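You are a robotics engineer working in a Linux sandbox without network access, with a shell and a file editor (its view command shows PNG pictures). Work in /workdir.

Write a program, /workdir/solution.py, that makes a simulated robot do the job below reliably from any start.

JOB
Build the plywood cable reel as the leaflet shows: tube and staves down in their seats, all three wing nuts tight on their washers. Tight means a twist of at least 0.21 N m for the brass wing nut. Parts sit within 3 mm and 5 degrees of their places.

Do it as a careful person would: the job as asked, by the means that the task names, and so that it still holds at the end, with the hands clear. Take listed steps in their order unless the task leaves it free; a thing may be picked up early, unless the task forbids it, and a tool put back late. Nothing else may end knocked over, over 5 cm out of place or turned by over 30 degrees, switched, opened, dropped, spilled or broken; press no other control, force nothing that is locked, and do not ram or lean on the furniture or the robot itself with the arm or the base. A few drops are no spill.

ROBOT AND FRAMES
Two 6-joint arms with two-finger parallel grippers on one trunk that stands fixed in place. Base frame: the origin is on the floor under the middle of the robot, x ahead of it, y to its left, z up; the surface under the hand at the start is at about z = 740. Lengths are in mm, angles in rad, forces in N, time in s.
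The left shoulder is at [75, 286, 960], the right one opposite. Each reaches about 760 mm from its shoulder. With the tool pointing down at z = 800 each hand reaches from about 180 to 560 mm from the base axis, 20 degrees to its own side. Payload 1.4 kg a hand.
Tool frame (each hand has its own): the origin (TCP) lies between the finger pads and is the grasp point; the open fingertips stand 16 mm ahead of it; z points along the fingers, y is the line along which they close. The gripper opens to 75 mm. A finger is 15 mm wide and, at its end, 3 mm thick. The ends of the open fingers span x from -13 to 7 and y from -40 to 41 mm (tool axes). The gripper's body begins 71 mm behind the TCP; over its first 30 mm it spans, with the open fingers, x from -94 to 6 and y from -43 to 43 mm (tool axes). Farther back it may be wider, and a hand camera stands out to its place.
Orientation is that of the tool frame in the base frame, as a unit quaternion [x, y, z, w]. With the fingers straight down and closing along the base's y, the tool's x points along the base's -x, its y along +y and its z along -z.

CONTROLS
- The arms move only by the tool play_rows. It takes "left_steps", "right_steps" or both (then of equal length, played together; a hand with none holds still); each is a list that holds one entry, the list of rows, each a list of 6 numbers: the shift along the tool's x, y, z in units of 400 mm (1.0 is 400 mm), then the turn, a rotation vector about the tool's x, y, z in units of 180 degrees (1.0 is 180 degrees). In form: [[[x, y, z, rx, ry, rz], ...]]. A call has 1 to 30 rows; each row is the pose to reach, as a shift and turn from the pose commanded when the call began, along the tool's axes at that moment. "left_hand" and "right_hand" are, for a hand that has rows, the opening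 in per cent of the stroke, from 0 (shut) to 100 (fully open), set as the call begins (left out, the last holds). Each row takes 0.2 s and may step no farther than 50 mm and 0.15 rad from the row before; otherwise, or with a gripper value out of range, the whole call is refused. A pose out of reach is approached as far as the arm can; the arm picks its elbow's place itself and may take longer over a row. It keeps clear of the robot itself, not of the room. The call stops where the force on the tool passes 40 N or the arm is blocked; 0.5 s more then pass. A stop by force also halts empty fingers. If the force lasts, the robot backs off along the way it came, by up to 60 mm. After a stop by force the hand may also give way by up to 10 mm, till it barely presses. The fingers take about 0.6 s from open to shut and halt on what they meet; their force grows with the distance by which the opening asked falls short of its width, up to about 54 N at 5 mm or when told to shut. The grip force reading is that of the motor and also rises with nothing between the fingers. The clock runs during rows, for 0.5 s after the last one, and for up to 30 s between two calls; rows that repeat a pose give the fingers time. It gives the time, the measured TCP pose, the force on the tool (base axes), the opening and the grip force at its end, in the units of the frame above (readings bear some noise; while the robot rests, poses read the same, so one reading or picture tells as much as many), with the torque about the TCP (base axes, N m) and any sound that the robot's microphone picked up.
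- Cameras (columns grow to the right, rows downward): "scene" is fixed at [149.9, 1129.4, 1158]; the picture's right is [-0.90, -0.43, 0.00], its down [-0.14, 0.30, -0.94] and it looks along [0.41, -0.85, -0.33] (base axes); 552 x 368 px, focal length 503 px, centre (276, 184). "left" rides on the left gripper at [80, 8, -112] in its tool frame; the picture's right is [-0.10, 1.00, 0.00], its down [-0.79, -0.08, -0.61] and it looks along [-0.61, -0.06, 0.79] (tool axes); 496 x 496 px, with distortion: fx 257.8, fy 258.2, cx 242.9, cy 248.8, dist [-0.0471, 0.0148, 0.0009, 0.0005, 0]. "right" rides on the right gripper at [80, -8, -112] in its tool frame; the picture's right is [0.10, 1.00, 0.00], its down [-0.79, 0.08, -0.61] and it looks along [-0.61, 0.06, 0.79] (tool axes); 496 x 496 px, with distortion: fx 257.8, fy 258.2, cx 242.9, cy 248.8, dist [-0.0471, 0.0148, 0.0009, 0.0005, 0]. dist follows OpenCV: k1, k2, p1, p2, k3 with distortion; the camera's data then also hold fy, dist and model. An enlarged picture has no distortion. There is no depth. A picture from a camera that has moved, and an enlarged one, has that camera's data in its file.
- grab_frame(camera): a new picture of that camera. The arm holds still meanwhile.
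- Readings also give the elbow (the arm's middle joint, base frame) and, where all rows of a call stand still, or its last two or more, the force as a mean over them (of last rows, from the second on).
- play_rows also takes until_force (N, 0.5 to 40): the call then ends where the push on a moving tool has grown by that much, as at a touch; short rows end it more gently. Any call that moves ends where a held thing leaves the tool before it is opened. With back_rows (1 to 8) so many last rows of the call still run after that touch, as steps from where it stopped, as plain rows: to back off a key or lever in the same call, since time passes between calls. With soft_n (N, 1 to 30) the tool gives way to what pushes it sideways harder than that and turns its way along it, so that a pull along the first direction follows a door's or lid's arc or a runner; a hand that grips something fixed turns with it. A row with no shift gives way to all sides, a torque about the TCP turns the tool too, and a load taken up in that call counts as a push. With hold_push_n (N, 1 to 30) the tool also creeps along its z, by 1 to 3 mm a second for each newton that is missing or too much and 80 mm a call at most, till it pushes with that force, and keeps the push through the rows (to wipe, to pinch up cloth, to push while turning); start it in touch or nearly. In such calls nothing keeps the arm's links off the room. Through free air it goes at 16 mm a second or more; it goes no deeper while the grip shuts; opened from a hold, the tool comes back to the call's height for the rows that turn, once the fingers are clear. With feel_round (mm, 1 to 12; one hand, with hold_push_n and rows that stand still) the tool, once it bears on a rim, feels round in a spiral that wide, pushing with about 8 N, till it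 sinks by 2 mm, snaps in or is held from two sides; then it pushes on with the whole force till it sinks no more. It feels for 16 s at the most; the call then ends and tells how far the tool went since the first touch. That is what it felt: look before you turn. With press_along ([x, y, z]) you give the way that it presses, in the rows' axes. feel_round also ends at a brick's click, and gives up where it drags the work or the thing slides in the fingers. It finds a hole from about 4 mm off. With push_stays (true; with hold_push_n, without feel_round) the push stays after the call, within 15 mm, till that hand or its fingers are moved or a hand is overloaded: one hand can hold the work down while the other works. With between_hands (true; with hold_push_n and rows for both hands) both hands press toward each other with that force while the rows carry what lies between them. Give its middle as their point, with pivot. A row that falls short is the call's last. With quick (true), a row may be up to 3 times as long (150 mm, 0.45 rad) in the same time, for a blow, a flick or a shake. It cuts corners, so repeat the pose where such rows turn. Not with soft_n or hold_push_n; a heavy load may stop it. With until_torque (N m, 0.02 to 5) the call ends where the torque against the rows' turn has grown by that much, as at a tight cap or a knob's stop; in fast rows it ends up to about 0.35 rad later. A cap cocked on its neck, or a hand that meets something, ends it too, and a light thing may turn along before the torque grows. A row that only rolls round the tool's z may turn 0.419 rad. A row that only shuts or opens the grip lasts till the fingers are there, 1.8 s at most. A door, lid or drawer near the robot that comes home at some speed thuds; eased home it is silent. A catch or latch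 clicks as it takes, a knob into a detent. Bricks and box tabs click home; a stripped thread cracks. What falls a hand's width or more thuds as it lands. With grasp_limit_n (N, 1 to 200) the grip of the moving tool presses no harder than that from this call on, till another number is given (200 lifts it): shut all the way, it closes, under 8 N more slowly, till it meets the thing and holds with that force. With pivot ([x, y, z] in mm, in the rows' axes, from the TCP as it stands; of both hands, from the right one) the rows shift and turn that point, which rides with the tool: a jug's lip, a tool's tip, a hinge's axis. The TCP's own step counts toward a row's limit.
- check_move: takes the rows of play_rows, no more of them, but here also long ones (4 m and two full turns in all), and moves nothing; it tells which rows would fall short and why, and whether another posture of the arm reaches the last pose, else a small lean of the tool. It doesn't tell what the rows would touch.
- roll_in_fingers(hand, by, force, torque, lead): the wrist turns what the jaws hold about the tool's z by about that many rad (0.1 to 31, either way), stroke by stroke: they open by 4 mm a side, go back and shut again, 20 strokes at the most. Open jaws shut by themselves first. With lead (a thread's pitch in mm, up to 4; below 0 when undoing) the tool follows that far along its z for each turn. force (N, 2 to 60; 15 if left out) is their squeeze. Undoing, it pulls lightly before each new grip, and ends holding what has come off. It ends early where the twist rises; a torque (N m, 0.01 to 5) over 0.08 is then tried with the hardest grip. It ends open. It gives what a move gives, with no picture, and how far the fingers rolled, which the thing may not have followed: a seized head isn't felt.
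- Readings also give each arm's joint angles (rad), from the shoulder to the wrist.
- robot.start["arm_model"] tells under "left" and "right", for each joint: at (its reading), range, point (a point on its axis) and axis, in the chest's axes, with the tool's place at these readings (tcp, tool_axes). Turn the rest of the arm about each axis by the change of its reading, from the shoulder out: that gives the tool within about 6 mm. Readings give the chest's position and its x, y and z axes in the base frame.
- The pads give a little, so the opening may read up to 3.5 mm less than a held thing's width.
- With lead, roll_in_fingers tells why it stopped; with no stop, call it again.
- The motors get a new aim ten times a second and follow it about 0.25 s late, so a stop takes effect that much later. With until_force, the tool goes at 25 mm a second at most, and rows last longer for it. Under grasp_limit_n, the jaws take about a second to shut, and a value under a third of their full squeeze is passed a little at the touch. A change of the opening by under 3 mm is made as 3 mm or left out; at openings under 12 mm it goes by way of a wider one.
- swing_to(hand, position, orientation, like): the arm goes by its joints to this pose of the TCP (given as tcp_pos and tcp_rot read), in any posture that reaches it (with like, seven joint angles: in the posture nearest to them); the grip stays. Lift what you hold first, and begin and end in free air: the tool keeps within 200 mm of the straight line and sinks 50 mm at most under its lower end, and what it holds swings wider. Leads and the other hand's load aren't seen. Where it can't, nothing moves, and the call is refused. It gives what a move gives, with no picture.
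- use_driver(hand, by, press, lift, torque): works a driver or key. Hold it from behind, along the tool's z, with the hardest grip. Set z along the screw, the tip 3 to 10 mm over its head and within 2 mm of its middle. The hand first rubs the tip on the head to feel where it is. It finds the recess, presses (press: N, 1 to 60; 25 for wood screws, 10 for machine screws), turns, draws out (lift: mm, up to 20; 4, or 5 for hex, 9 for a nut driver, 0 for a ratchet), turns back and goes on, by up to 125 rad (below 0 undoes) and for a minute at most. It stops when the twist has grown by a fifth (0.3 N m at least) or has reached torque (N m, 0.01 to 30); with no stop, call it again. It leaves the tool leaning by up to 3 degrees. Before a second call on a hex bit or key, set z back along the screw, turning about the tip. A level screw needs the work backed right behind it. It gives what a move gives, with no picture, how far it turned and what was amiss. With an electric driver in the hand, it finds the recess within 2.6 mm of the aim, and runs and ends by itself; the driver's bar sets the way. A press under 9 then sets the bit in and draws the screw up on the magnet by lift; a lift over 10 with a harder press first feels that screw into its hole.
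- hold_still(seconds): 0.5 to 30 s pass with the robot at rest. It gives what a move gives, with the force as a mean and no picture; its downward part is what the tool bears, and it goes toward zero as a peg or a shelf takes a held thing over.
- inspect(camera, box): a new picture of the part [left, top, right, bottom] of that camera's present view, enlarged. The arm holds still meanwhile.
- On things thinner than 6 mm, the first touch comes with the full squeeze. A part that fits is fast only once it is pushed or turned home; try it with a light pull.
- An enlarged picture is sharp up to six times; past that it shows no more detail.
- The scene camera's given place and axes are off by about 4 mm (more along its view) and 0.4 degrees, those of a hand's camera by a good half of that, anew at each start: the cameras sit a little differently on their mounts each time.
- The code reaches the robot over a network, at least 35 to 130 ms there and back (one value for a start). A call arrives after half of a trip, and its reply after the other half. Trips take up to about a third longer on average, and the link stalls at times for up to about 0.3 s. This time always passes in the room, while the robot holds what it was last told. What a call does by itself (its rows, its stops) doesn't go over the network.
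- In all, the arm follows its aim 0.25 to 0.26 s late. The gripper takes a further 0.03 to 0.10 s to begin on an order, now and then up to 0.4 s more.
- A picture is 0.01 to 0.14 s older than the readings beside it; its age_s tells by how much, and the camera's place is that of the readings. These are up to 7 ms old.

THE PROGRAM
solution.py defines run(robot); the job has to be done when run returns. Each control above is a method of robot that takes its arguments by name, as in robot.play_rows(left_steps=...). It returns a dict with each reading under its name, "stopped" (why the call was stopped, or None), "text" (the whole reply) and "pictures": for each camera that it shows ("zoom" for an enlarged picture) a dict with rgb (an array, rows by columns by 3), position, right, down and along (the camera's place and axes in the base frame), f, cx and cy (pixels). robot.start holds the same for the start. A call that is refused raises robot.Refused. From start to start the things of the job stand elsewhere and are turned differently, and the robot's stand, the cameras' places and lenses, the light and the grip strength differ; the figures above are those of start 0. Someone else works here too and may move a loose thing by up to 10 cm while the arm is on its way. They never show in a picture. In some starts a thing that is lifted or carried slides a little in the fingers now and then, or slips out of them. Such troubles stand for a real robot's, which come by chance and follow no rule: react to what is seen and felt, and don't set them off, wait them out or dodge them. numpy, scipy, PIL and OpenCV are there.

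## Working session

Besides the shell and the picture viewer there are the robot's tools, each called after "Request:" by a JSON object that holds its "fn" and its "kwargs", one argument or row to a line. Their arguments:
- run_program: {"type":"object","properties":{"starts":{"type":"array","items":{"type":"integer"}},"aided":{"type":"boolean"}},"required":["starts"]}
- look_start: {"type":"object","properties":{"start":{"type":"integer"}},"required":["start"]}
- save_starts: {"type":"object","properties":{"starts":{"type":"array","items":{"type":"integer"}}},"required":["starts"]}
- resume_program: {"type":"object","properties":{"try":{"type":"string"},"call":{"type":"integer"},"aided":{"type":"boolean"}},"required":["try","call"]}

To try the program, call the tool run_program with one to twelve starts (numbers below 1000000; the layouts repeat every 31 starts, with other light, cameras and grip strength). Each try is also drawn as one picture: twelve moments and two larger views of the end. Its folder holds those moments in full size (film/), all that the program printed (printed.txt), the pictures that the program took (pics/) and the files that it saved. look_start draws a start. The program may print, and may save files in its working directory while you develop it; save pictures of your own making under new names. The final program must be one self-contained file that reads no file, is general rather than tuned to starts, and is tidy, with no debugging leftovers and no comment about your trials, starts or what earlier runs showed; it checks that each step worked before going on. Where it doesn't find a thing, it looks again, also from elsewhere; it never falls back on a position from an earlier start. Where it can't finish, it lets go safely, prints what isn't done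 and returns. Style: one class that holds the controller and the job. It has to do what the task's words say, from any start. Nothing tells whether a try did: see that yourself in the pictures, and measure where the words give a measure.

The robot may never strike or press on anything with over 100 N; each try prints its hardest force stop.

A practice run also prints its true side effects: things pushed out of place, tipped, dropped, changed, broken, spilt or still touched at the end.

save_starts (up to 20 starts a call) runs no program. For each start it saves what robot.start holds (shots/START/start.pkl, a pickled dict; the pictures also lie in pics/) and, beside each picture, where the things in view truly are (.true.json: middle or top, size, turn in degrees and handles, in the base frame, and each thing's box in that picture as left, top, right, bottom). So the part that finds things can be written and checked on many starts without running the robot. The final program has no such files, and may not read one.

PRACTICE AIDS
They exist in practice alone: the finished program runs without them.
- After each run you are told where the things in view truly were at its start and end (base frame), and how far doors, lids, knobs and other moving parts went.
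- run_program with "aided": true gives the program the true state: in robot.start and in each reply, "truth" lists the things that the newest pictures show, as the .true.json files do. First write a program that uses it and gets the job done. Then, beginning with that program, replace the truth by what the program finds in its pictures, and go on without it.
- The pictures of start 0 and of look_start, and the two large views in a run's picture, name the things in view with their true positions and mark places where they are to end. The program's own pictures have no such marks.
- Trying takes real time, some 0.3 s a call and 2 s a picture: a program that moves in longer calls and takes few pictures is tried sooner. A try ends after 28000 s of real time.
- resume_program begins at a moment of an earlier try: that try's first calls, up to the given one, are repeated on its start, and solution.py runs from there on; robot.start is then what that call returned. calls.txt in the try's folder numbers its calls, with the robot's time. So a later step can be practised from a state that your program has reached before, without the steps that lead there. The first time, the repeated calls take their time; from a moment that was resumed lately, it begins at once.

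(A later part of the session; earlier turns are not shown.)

View /workdir/v/a.png

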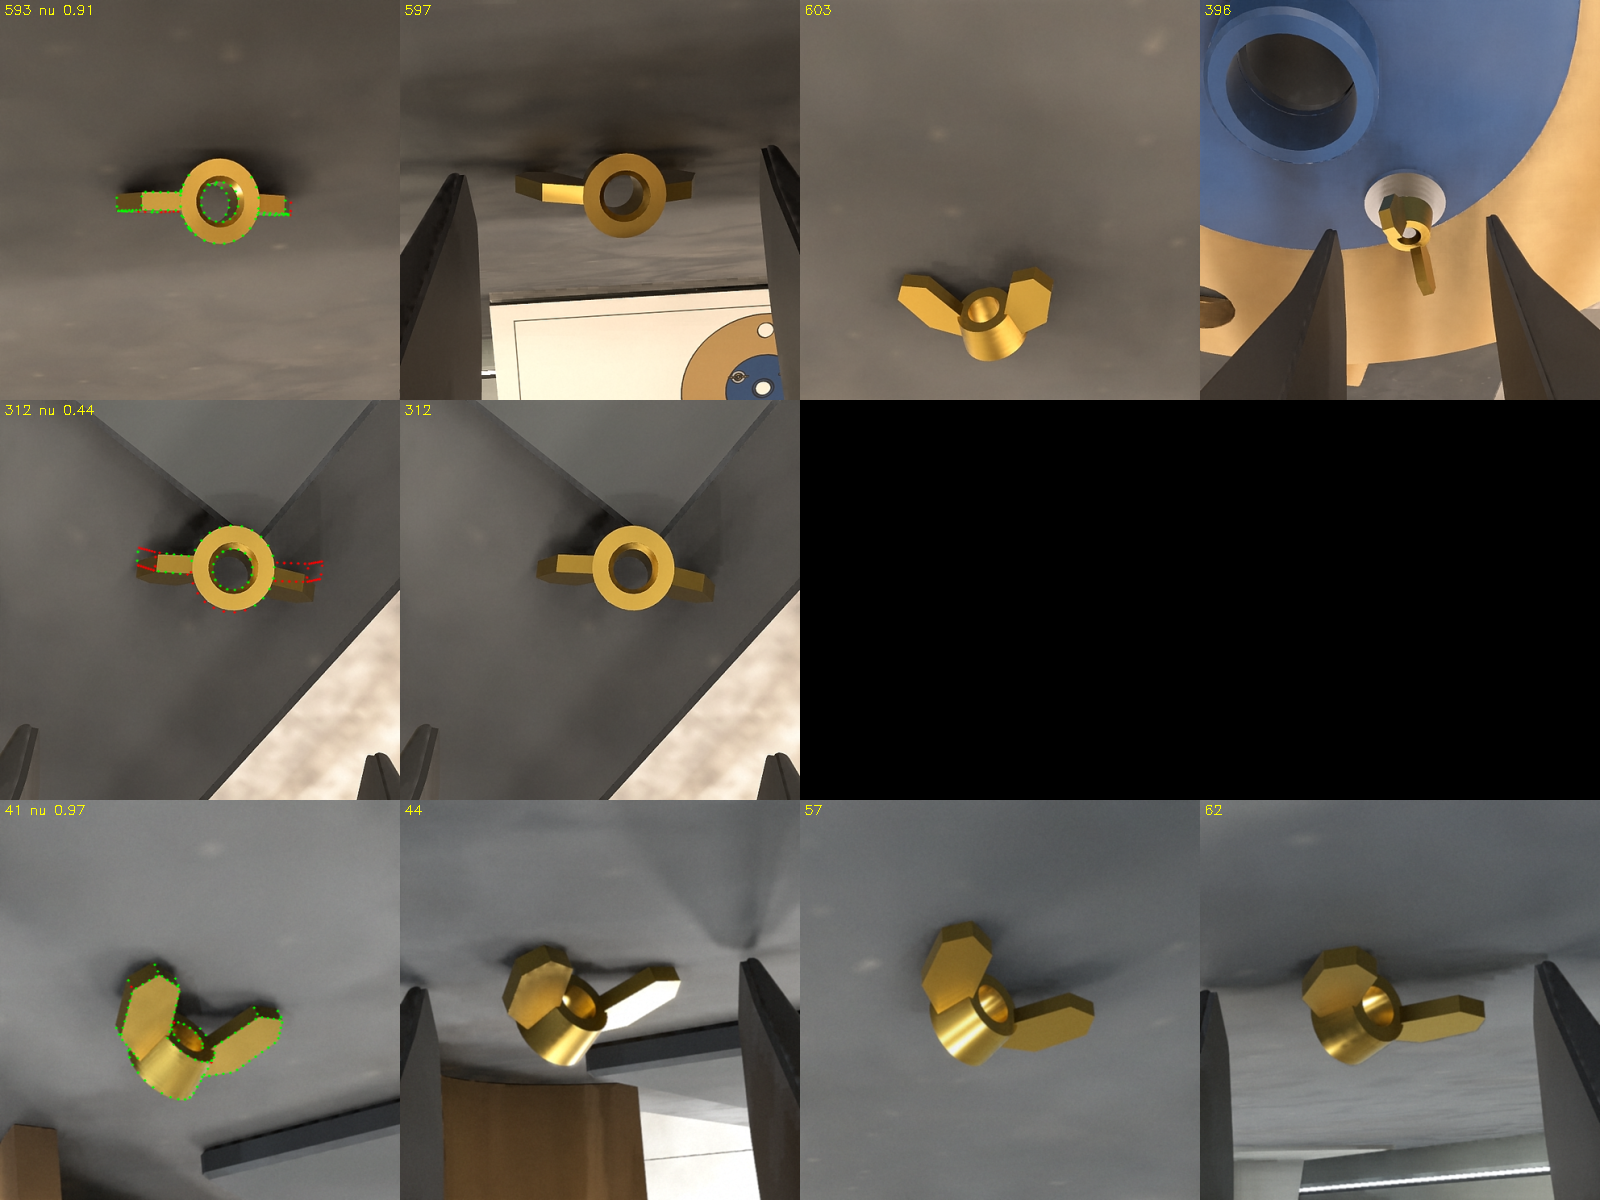

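```bash
cd /workdir; ls; wc -l src/*
```

```text
bak
build.sh
dev
kin0.py
pics
runs
shots
snaps
solution.py
src
start0
v
   186 src/a_geo.py
   291 src/b_shapes.py
   189 src/c_vision.py
   210 src/d_estimate.py
   357 src/e_look.py
   241 src/f_move.py
   281 src/g_plan.py
   316 src/h_handle.py
   102 src/i_nuts.py
   191 src/j_job.py
   120 src/z_dev.py
  2484 total
```

```bash
cd /workdir; cat src/a_geo.py src/b_shapes.py
```

```text
"""Builds the plywood cable reel: tube, staves, top flange, hub plate, washers and wing nuts.

Lengths are in mm and angles in rad. A pose is a 4 x 4 matrix, a twist is a shift followed by a rotation vector.
"""
import re
from functools import lru_cache
from types import SimpleNamespace

import cv2
import numpy as np
from scipy import ndimage
from scipy.sparse.csgraph import dijkstra
from scipy.spatial import ConvexHull
from scipy.spatial.distance import cdist
from scipy.spatial.transform import Rotation

PI = np.pi
EYE = np.eye(4)
UP = np.array([0.0, 0.0, 1.0])
THIRDS = np.arange(3) * 2 * PI / 3
TABLE = 740.0


# ---------------------------------------------------------------- rigid motions

def twist(x):
    """The pose, or array of poses, of one twist or an array of twists."""
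    x = np.asarray(x, float)
    T = np.zeros(x.shape[:-1] + (4, 4))
    T[..., :3, :3] = Rotation.from_rotvec(x[..., 3:].reshape(-1, 3)).as_matrix().reshape(x.shape[:-1] + (3, 3))
    T[..., :3, 3] = x[..., :3]
    T[..., 3, 3] = 1
    return T


def untwist(T):
    turn = Rotation.from_matrix(T[..., :3, :3].reshape(-1, 3, 3)).as_rotvec().reshape(T.shape[:-2] + (3,))
    return np.concatenate([T[..., :3, 3], turn], -1)


def shift(x=0.0, y=0.0, z=0.0):
    T = np.tile(EYE, np.broadcast(x, y, z).shape + (1, 1))
    T[..., 0, 3], T[..., 1, 3], T[..., 2, 3] = x, y, z
    return T


def turn(axis, angle):
    """Rotation about the axis "x", "y" or "z"."""
    i, j = {"x": (1, 2), "y": (2, 0), "z": (0, 1)}[axis]
    T = np.tile(EYE, np.shape(angle) + (1, 1))
    T[..., i, i] = T[..., j, j] = np.cos(angle)
    T[..., j, i] = np.sin(angle)
    T[..., i, j] = -T[..., j, i]
    return T


def invert(T):
    inverse = np.zeros_like(T)
    inverse[..., :3, :3] = np.swapaxes(T[..., :3, :3], -1, -2)
    inverse[..., :3, 3:] = -inverse[..., :3, :3] @ T[..., :3, 3:]
    inverse[..., 3, 3] = 1
    return inverse


def carry(T, points):
    """The points (n x 3) as seen from outside the pose or poses T."""
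    return points @ np.swapaxes(T[..., :3, :3], -1, -2) + T[..., None, :3, 3]


def spot(T, point):
    return T[..., :3, :3] @ point + T[..., :3, 3]


def adjoint(T):
    R = T[:3, :3]
    return np.block([[R, np.cross(np.eye(3), T[:3, 3]) @ R], [np.zeros((3, 3)), R]])


def dot(a, b):
    return np.einsum("...i,...i->...", a, b)


def norm(v):
    return np.sqrt(dot(v, v))


def unit(v):
    return v / (norm(v)[..., None] + 1e-12)


def polar(radius, angle, z=0.0):
    return np.stack(np.broadcast_arrays(radius * np.cos(angle), radius * np.sin(angle), z), -1)


def segment_distance(points, start, end):
    share = np.clip(dot(points - start, end - start) / (dot(end - start, end - start) + 1e-9), 0, 1)
    return norm(points - start - share[..., None] * (end - start))


def wrap(angle, period=2 * PI):
    return (angle + period / 2) % period - period / 2


# ---------------------------------------------------------------- the arm
# Joints: base yaw, shoulder, elbow, wrist pitch, wrist yaw, roll; signed so that both arms share one model.

SIDE = {"left": 1, "right": -1}
LOWEST = np.array([-2.0, -1.536, -1.12, -1.536, -1.536, -2.059])
HIGHEST = np.array([2.0, 2.059, 1.483, 1.536, 1.536, 2.059])
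STIFFNESS = np.array([80.0, 80.0, 80.0, 10.0, 10.0, 10.0])
JOINT_AXES = "zyyyzx"
LINKS = [shift(), shift(20), shift(0, 0, 264), shift(245, 0, 60), shift(74), shift()]
FLANGE_TO_TOOL = shift(166.3, 0, -44) @ turn("y", PI / 2)
LINK_MASSES = [0.15, 1.3, 1.0, 0.45, 0.4, 0.6]
LINK_CENTRES = np.array([[0, 0, -10], [0, 0, 132], [125, 0, 53], [55, 0, 16], [1, 0, 0], [71, 0, -4.0]])


def arm_frames(q):
    """The poses of the six links and of the tool over the arm's base."""
    frames, T = [], EYE
    for i in range(6):
        T = T @ LINKS[i] @ turn(JOINT_AXES[i], q[..., i])
        frames.append(T)
    return frames + [T @ FLANGE_TO_TOOL]


def arm_screws(q):
    """The twist of the tool, in its own axes, for a unit turn of each joint (6 x 6)."""
    frames = arm_frames(q)
    seen = invert(frames[6]) @ np.array(frames[:6])
    axes = np.array([T[:3, "xyz".index(a)] for T, a in zip(seen, JOINT_AXES)])
    return np.vstack([np.cross(seen[:, :3, 3], axes).T, axes.T])


def arm_joints(T):
    """The joints that put the tool at T over the arm's base; NaN out of reach."""
    wrist = T[..., :3, 3] - 166.3 * T[..., :3, 2] - 44 * T[..., :3, 0]
    base = np.arctan2(wrist[..., 1], wrist[..., 0])
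    T = turn("z", -base) @ T
    yaw = np.arcsin(np.clip(T[..., 1, 2], -1, 1))
    pitch = wrap(np.arctan2(-T[..., 2, 2], T[..., 0, 2]) - PI / 3) + PI / 3
    out = np.hypot(wrist[..., 0], wrist[..., 1]) - 20 - 74 * np.cos(pitch)
    height = wrist[..., 2] + 74 * np.sin(pitch)
    span = np.hypot(out, height)
    cosine = (264 ** 2 + span ** 2 - 245 ** 2 - 60 ** 2) / (2 * 264 * span)
    shoulder = np.arctan2(out, height) - np.arccos(np.where(np.abs(cosine) < 1, cosine, np.nan))
    forearm = np.arctan2(264 * np.cos(shoulder) - height, out - 264 * np.sin(shoulder)) + np.arctan2(60, 245)
    T = turn("z", -yaw) @ turn("y", -pitch) @ T
    roll = np.arctan2(T[..., 1, 0], -T[..., 2, 0])
    return np.stack([base, shoulder, wrap(forearm - shoulder), wrap(pitch - forearm), yaw, roll], -1)


def subdivided(start, end, pace):
    """The fewest even rows from one set of joints to another that keep within pace times a row's limits."""
    for count in range(1, 200):
        rows = np.linspace(start, end, count + 1)
        tools = arm_frames(rows)[6]
        steps = untwist(invert(tools[:-1]) @ tools[1:])
        if max(norm(steps[:, :3]).max() / 48, norm(steps[:, 3:]).max() / 0.146) < pace:
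            break
    return rows[1:]


def joint_slack(q):
    """How far the nearest joint is from its end; negative out of reach."""
    return np.nan_to_num(np.minimum(q - LOWEST, HIGHEST - q).min(-1), nan=-1.0)


def weight_torques(q, mass=0.0, centre=np.zeros(3)):
    """The joint torques (N m) that the arm's own weight exerts, and those of a mass at a point of the tool."""
    frames = arm_frames(q)
    places = [spot(T, c) for T, c in zip(frames, LINK_CENTRES)]
    load = spot(frames[6], centre)
    own, carried = [], []
    for i, name in enumerate(JOINT_AXES):
        origin, lever = frames[i][..., :3, 3], np.cross(frames[i][..., :3, "xyz".index(name)], UP) * 9.81e-3
        own.append(sum(m * dot(p - origin, lever) for m, p in zip(LINK_MASSES[i:], places[i:])))
        carried.append(mass * dot(load - origin, lever))
    return np.stack(own, -1), np.stack(carried, -1)


def pointing(position, heading, lean=0.0, roll=0.0):
    """The tool pointing down, leaning outward in the direction heading, and rolled about its own z."""
    return shift(*position) @ turn("z", heading) @ turn("y", PI - lean) @ turn("z", roll)


# ---------------------------------------------------------------- solids
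# A solid has a signed distance, convex parts that cover it, and edge samples: rows of place, tangent and the normals of the two faces.
# A shape's edges have a fifth row, with the widths of those faces.

def ring(inner, outer, low, high, at=(0, 0, 0), heading=0.0, half=PI, cut=None):
    """An upright disc, ring or sector of a ring; with cut, a "blind" or "through" one taken out of what came before it."""
    frame = shift(*at) @ turn("z", heading)
    bottom, top = low - 30 * (cut == "through"), high + 30 * bool(cut)

    def distance(p):
        x, y = p[..., 0] - at[0], p[..., 1] - at[1]
        radius = np.hypot(x, y)
        side = np.maximum(radius - outer, inner - radius) if inner else radius - outer
        if half < PI:
            along, across = x * frame[0, 0] + y * frame[1, 0], np.abs(y * frame[0, 0] - x * frame[1, 0])
            side = np.maximum(side, across * np.cos(half) - along * np.sin(half))
        end = np.maximum(bottom - p[..., 2], p[..., 2] - top)
        return np.minimum(np.maximum(side, end), 0) + np.hypot(np.maximum(side, 0), np.maximum(end, 0))

    def edges(step):
        rows, outward = [], -1 if cut else 1
        for radius, sign in ((outer, outward), (inner, -outward))[:2 if inner else 1]:
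            count = max(16, int(2 * half * radius / step))
            for angle in half * ((2 * np.arange(count) + 1) / count - 1):
                out, along = polar(1, angle), polar(1, angle + PI / 2)
                rows += [(radius * out + z * UP, along, sign * out, cap * UP) for z, cap in ((low, -1), (high, 1))]
        if not cut:
            count = max(12, int(2 * half * outer / 5))
            for angle in half * ((2 * np.arange(count) + 1) / count - 1):
                rows += line(polar(outer, angle, low), polar(outer, angle, high),
                             polar(1, angle - half / count), polar(1, angle + half / count), 1.5 * step)
        for end in (-1, 1) if half < PI and not cut else ():
            face, out = polar(1, end * (half + PI / 2)), polar(1, end * half)
            for radius, sign in ((outer, 1), (inner, -1)):
                rows += line(radius * out + low * UP, radius * out + high * UP, face, sign * out, step)
            for z, cap in ((low, -1), (high, 1)):
                rows += line(inner * out + z * UP, outer * out + z * UP, face, cap * UP, min(step, 2.5))
        rows = np.array(rows) @ frame[:3, :3].T
        rows[:, 0] += at
        return rows

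    count = 4 if half < PI else 1
    parts = [polar(np.array([inner, outer])[:, None, None], heading + np.linspace(-half, half, 25)[i:i + 24 // count + 1, None],
                   np.array([low, high])).reshape(-1, 3) + at for i in range(0, 24, 24 // count)]
    return SimpleNamespace(distance=distance, edges=edges, cut=cut, parts=parts)


def block(corners):
    """The convex hull of the corners."""
    corners = np.array(corners, float)
    hull = ConvexHull(corners)
    planes = np.unique(hull.equations.round(5), axis=0)

    def edges(step):
        rows = []
        for i, (simplex, neighbours) in enumerate(zip(hull.simplices, hull.neighbors)):
            for k, j in enumerate(neighbours):
                a, b = hull.equations[[i, j], :3]
                if i < j and a @ b < 0.999:
                    rows += line(*corners[np.delete(simplex, k)], a, b, step)
        return np.array(rows)

    return SimpleNamespace(distance=lambda p: (p @ planes[:, :3].T + planes[:, 3]).max(-1), edges=edges, cut=None,
                           parts=[corners])


def box(xs, ys, zs):
    return block([(x, y, z) for x in xs for y in ys for z in zs])


def line(start, end, normal_a, normal_b, step):
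    count = max(1, round(norm(end - start) / step))
    return [(start + (end - start) * (i + 0.5) / count, unit(end - start), normal_a, normal_b) for i in range(count)]


def make_shape(solids, step, grasps, colour=None, period=2 * PI, mass=0.0, tilts=(0,)):
    """Joins solids into the model of a thing, with its true edges and some points inside it.

    It looks the same after a turn by the period (0: by any angle), and can rest on a floor at each of the tilts (degrees).
    """
    def distance(p):
        result = solids[0].distance(p)
        for solid in solids[1:]:
            result = np.maximum(result, -solid.distance(p)) if solid.cut else np.minimum(result, solid.distance(p))
        return result

    edges = np.vstack([solid.edges(step) for solid in solids])
    place, _, a, b = edges.transpose(1, 0, 2)
    edges = edges[(distance(place + 0.5 * a) > 0.2) & (distance(place + 0.5 * b) > 0.2)
                  & (distance(place - 0.5 * (a + b)) < 0)]
    place, _, a, b = edges.transpose(1, 0, 2)
    depths = np.arange(0.5, 30, 0.5)[:, None, None]
    widths = [np.cumprod(distance(place - 0.3 * own - depths * other) < 0, 0).sum(0) * 0.5 for own, other in ((a, b), (b, a))]
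    edges = np.concatenate([edges, np.c_[widths[0], widths[1], np.zeros(len(edges))][:, None]], 1)
    low, high = place.min(0), place.max(0)
    samples = np.random.default_rng(0).uniform(low - 16, high + 16, (60000, 3))
    depth = distance(samples)
    inside, around = samples[depth < 0], samples[(depth > 7) & (depth < 16)]
    centre = inside.mean(0)
    rests = [shift(*-spot(attitude, centre)[:2], -carry(attitude, place)[:, 2].min()) @ attitude
             for attitude in turn("y", np.radians(tilts))]
    return SimpleNamespace(distance=distance, edges=edges, low=low, high=high, inside=inside[:60], around=around[:200],
                           parts=[part for solid in solids if not solid.cut for part in solid.parts],
                           centre=centre, radius=norm(place - centre).max(), outline=thin(place, 1.5 * step),
                           grasps=grasps, colour=colour, period=period, mass=mass, rests=rests)


def thin(points, spacing):
    return points[np.unique(np.floor(points / spacing), axis=0, return_index=True)[1]]


# ---------------------------------------------------------------- the parts

PLY = 12.0
GROOVE = 6.0
ROD_TOP = 147.0
HUB_PLATE = 2.0
BOARD = 8.0
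RIB = 8.0
FINGERTIP = 16.0
HEADINGS = np.arange(24) * PI / 12
# At this lean the wrist's middle stands right over the grasp, so it keeps its place while a nut is turned.
NUT_LEAN = 0.26
ROD_PLACES = polar(48.0, THIRDS + PI / 3)
WOOD, BLUE, BRASS, STEEL, BARE = range(5)
TINTS = np.array([[1, 0, -0.5], [-1, 0, 1], [0.5, 0.5, -0.8], [0.2, 0.2, 0.6]])


def pinch(point, heading, lean, width, spare, cost=0.0, by_tips=False, floor=False, rest=EYE, final=True):
    """A grasp in a thing's frame, given for one of its rests. The point is the TCP, or by_tips the fingertips.

    With floor the fingertips stand on a surface there. Without a width, the thing turns as it likes in the jaws. The jaws
    come wider by spare; where that is negative, they hold by spreading in a hole.
    """
    pose = pointing(point, heading, lean)
    if by_tips or floor:
        x = 5 * np.sin(1.6 * lean)
        pose = shift(z=6 * abs(np.sin(lean)) - x * np.sin(lean)) @ pose @ shift(-x, 0, -FINGERTIP)
    return SimpleNamespace(pose=invert(rest) @ pose, up=rest[2, :3], width=width, opening=(width or 0) + spare, cost=cost,
                           shut=width + 9 if spare < 0 else 0, floor=floor, final=final)


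def drive_holes():
    return [ring(0, 12.65, -PLY, 0, at, cut="through") for at in polar(105.0, THIRDS)]


def reel_shape():
    """The bottom flange with its rods; the origin is the middle of its upper face."""
    solids = [ring(0, 134, -PLY, 0), *drive_holes(), ring(62.85, 75.05, -GROOVE, 0, cut="blind"),
              ring(0, 17.2, -GROOVE, 0, cut="blind"), ring(0, 13.3, -PLY, -GROOVE, cut="through")]
    solids += [ring(0, 2.8, 0, ROD_TOP - 22, at) for at in ROD_PLACES]
    grasps = [pinch(rod + 75 * UP, heading, lean, 5.6, 24) for rod in ROD_PLACES for heading in HEADINGS
              for lean in (0.6, 0.8, 1.0)]
    grasps += [pinch(rod + 137 * UP, heading, lean, 5.6, 14, by_tips=True, final=False) for rod in ROD_PLACES
               for heading in HEADINGS for lean in (0.3, 0.6, 0.9)]
    return make_shape(solids, 6.0, grasps, WOOD, 2 * PI / 3, 0.55)


def flange_shape():
    """What shows of either flange when other parts stand on it."""
    return make_shape([ring(0, 134, -PLY, 0), *drive_holes()], 6.0, [], WOOD, 2 * PI / 3)


def rod_shape():
    """The threaded end of a rod; the origin is its tip."""
    solids = [block([*polar(3.0, HEADINGS, -22.0), *polar(3.0, HEADINGS, -1.2), *polar(1.85, HEADINGS)])]
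    return make_shape(solids, 1.2, [], STEEL, 0)


def top_shape():
    solids = [ring(0, 134, -PLY, 0), *drive_holes(), ring(0, 16.45, -PLY, 0, cut="through")]
    solids += [ring(0, 3.6, -PLY, 0, at, cut="through") for at in ROD_PLACES]
    grasps = [pinch(polar(7.8 * lean - 4.4, heading, -10.0), heading, lean, 18.5, -14, 4 * abs(lean - 0.35), by_tips=True)
              for heading in HEADINGS for lean in (0.2, 0.35, 0.5, 0.65, 0.8)]
    return make_shape(solids, 6.0, grasps, WOOD, 2 * PI / 3, 0.45)


def stave_shape():
    """The origin is on the drum's axis, at the stave's foot."""
    grasps = [pinch(polar(68.5, angle, 115 + 3 * max(lean, 0)), angle + side * PI / 2, lean, 11.5, 18, abs(lean - 0.2))
              for angle in np.linspace(-0.8, 0.8, 9) for side in (-1, 1) for lean in np.arange(-0.5, 1.3, 0.25)]
    grasps += [pinch(polar(68.7, -0.9 * side, 113), side * (PI / 2 - 0.85), lean, 11, 18, 1.0)
               for side in (-1, 1) for lean in (0.75, 1.0, 1.2, 1.4, 1.57)]
    return make_shape([ring(64, 74, 0, 126, half=np.radians(57.8))], 5.0, grasps, WOOD, 2 * PI, 0.1, (0, 90, -90))


def tube_shape():
    grasps = [pinch(120 * UP, heading, lean, 32, 20, abs(lean - 0.2)) for heading in HEADINGS
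              for lean in (-0.5, -0.25, 0, 0.25, 0.5, 0.75, 1.0, 1.2, 1.4, 1.57)]
    return make_shape([ring(12.6, 16, 0, 136)], 4.0, grasps, STEEL, 0, 0.06, (0, 90))


def hub_shape():
    solids = [ring(0, 62, 0, HUB_PLATE), ring(0, 17, HUB_PLATE, 16), ring(0, 13.3, 0, 16, cut="through")]
    solids += [ring(0, 3.5, 0, HUB_PLATE, at, cut="through") for at in ROD_PLACES]
    grasps = [pinch(HUB_PLATE * UP, heading, lean, 34, 16, abs(lean - 0.2), floor=True) for heading in HEADINGS
              for lean in (-0.4, -0.2, 0, 0.2, 0.4, 0.6, 0.75, 0.85)]
    grasps += [pinch(polar(-3, heading, 7), heading, 0.95, 34, 16, 4.0, by_tips=True) for heading in HEADINGS]
    return make_shape(solids, 4.0, grasps, BLUE, 2 * PI / 3, 0.1)


def washer_shape():
    grasps = [pinch(-RIB * UP, heading, lean, 22, 14, 2 * abs(lean - 0.25), floor=True) for heading in HEADINGS
              for lean in (-0.2, 0, 0.2, 0.4, 0.6, 0.75)]
    grasps += [pinch(0 * UP, heading, lean, 22, 14, 20 + 10 * lean, floor=True) for heading in HEADINGS
               for lean in (0, 0.3, 0.6, 0.8)]
    return make_shape([ring(3.3, 11.5, 0, 2)], 1.8, grasps, STEEL, 0, 0.006)


def nut_shape():
    """The origin is the middle of the bearing face; the wings reach along y."""
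    wing = [(6.8, 1.7), (13, 4.9), (16.5, 13.9), (14, 18), (9, 17), (4.9, 8.2)]
    solids = [block([*polar(7, HEADINGS), *polar(5.9, HEADINGS, 8)]), ring(0, 3.3, 0, 8, cut="through")]
    solids += [block([(x, side * y, z) for y, z in wing for x in (-1.5, 1.5)]) for side in (-1, 1)]
    shape = make_shape(solids, 1.3, [], BRASS, 2 * PI, 0.012, (113, 0, 161))
    shape.grasps = [pinch(0 * UP, heading, NUT_LEAN, 13.5, 18, floor=True) for heading in (PI / 2, -PI / 2)]
    for rest in shape.rests:
        tips = spot(rest, 14 * UP) * [1, 1, 0]
        shape.grasps += [pinch(tips, heading, lean, 33, 14, 1.0, floor=True, rest=rest, final=False)
                         for heading in (0, PI) for lean in (0, 0.12) if rest is not shape.rests[1]]
        shape.grasps += [pinch(0 * UP, heading, lean, None, 50, 12.0, floor=True, rest=rest, final=False)
                         for heading in HEADINGS for lean in (0.3, 0.55, 0.8)]
    return shape


def board_shape():
    return make_shape([box((-65, 65), (-65, 65), (0, BOARD))], 6.0, [])


def ribs_shape():
    """The three ribs on the board that bear the washers, with a margin."""
    solids = [box((16, 54), (y - 6, y + 6), (0, BOARD + RIB - 0.5)) for y in (-44, 0, 44)]
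    return make_shape(solids, 6.0, [])


def looks_round(shape, pose):
    return shape.period < PI and pose[2, 2] > 0.7


def nearest_rest(shape, pose):
    return max(shape.rests, key=lambda rest: rest[2, :3] @ pose[2, :3])


def standing(shape, pose, rest, floor):
    """The pose nearest to the given one in which the shape lies in this rest on a level floor."""
    R = pose[:3, :3] @ rest[:3, :3].T
    yaw = np.arctan2(R[1, 0] - R[0, 1], R[0, 0] + R[1, 1])
    return shift(*spot(pose, shape.centre)[:2], floor) @ turn("z", yaw) @ rest


def kind_of(name):
    return name.split()[0]


# ---------------------------------------------------------------- the gripper

FINGER_SECTIONS = [(16, -5.6, 3), (5, -16, 5), (-11, -31, 8.5), (-25, -44, 14), (-38, -58, 19), (-51, -94, 26),
                   (-71, -94, 26)]
ARM_BALLS = [(1, (0, 0, z), 48) for z in (60, 130, 200, 264)] + [(2, (x, 0, 50), 42) for x in (50, 100, 150, 200, 245)]
ARM_BALLS += [(3, (30, 0, 10), 40), (3, (74, 0, 42), 36), (4, (0, 0, 0), 38), (5, (40, 0, 0), 36), (5, (72, 0, 0), 42)]
CAMERA_BALLS = 5


def gripper_pieces(opening):
    """The corners of the convex pieces of the gripper, in the tool's frame."""
    pieces = []
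    for side in (-1, 1):
        rims = [[(x, side * (opening / 2 + y), z) for x in (6, back) for y in (0, thickness)]
                for z, back, thickness in FINGER_SECTIONS]
        pieces += [np.array(a + b) for a, b in zip(rims, rims[1:])]
    for xs, ys, zs in (((-94, 6), (-44, 44), (-86, -71)), ((-73, -15), (-29, 29), (-170, -86))):
        pieces.append(np.array([(x, y, z) for x in xs for y in ys for z in zs], float))
    return pieces


@lru_cache(maxsize=None)
def gripper_balls(hand, opening):
    """Balls (x, y, z, radius) that cover the gripper and its camera; they are small near the fingertips."""
    balls = []
    depths, backs, thicknesses = np.array(FINGER_SECTIONS)[::-1].T
    for z in (16, 12, 7, 1, -6, -14, -23, -33, -44, -56, -67):
        back, thickness = np.interp(z, depths, backs), np.interp(z, depths, thicknesses)
        radius = thickness / 2
        count = int((6 - back - thickness) / max(4.0, 0.8 * thickness)) + 2
        for x in np.linspace(6 - radius, back + radius, count):
            balls += [(x, side * (opening / 2 + radius), min(z, FINGERTIP - radius), radius) for side in (-1, 1)]
    balls += [(x, y, -79, 14) for x in np.linspace(-82, -6, 5) for y in (-33, -11, 11, 33)]
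    balls += [(x, 8 * SIDE[hand], -118, 9) for x in (0, 18, 36, 54)] + [(82, 8 * SIDE[hand], -118, 16)]
    return np.array(balls)
```

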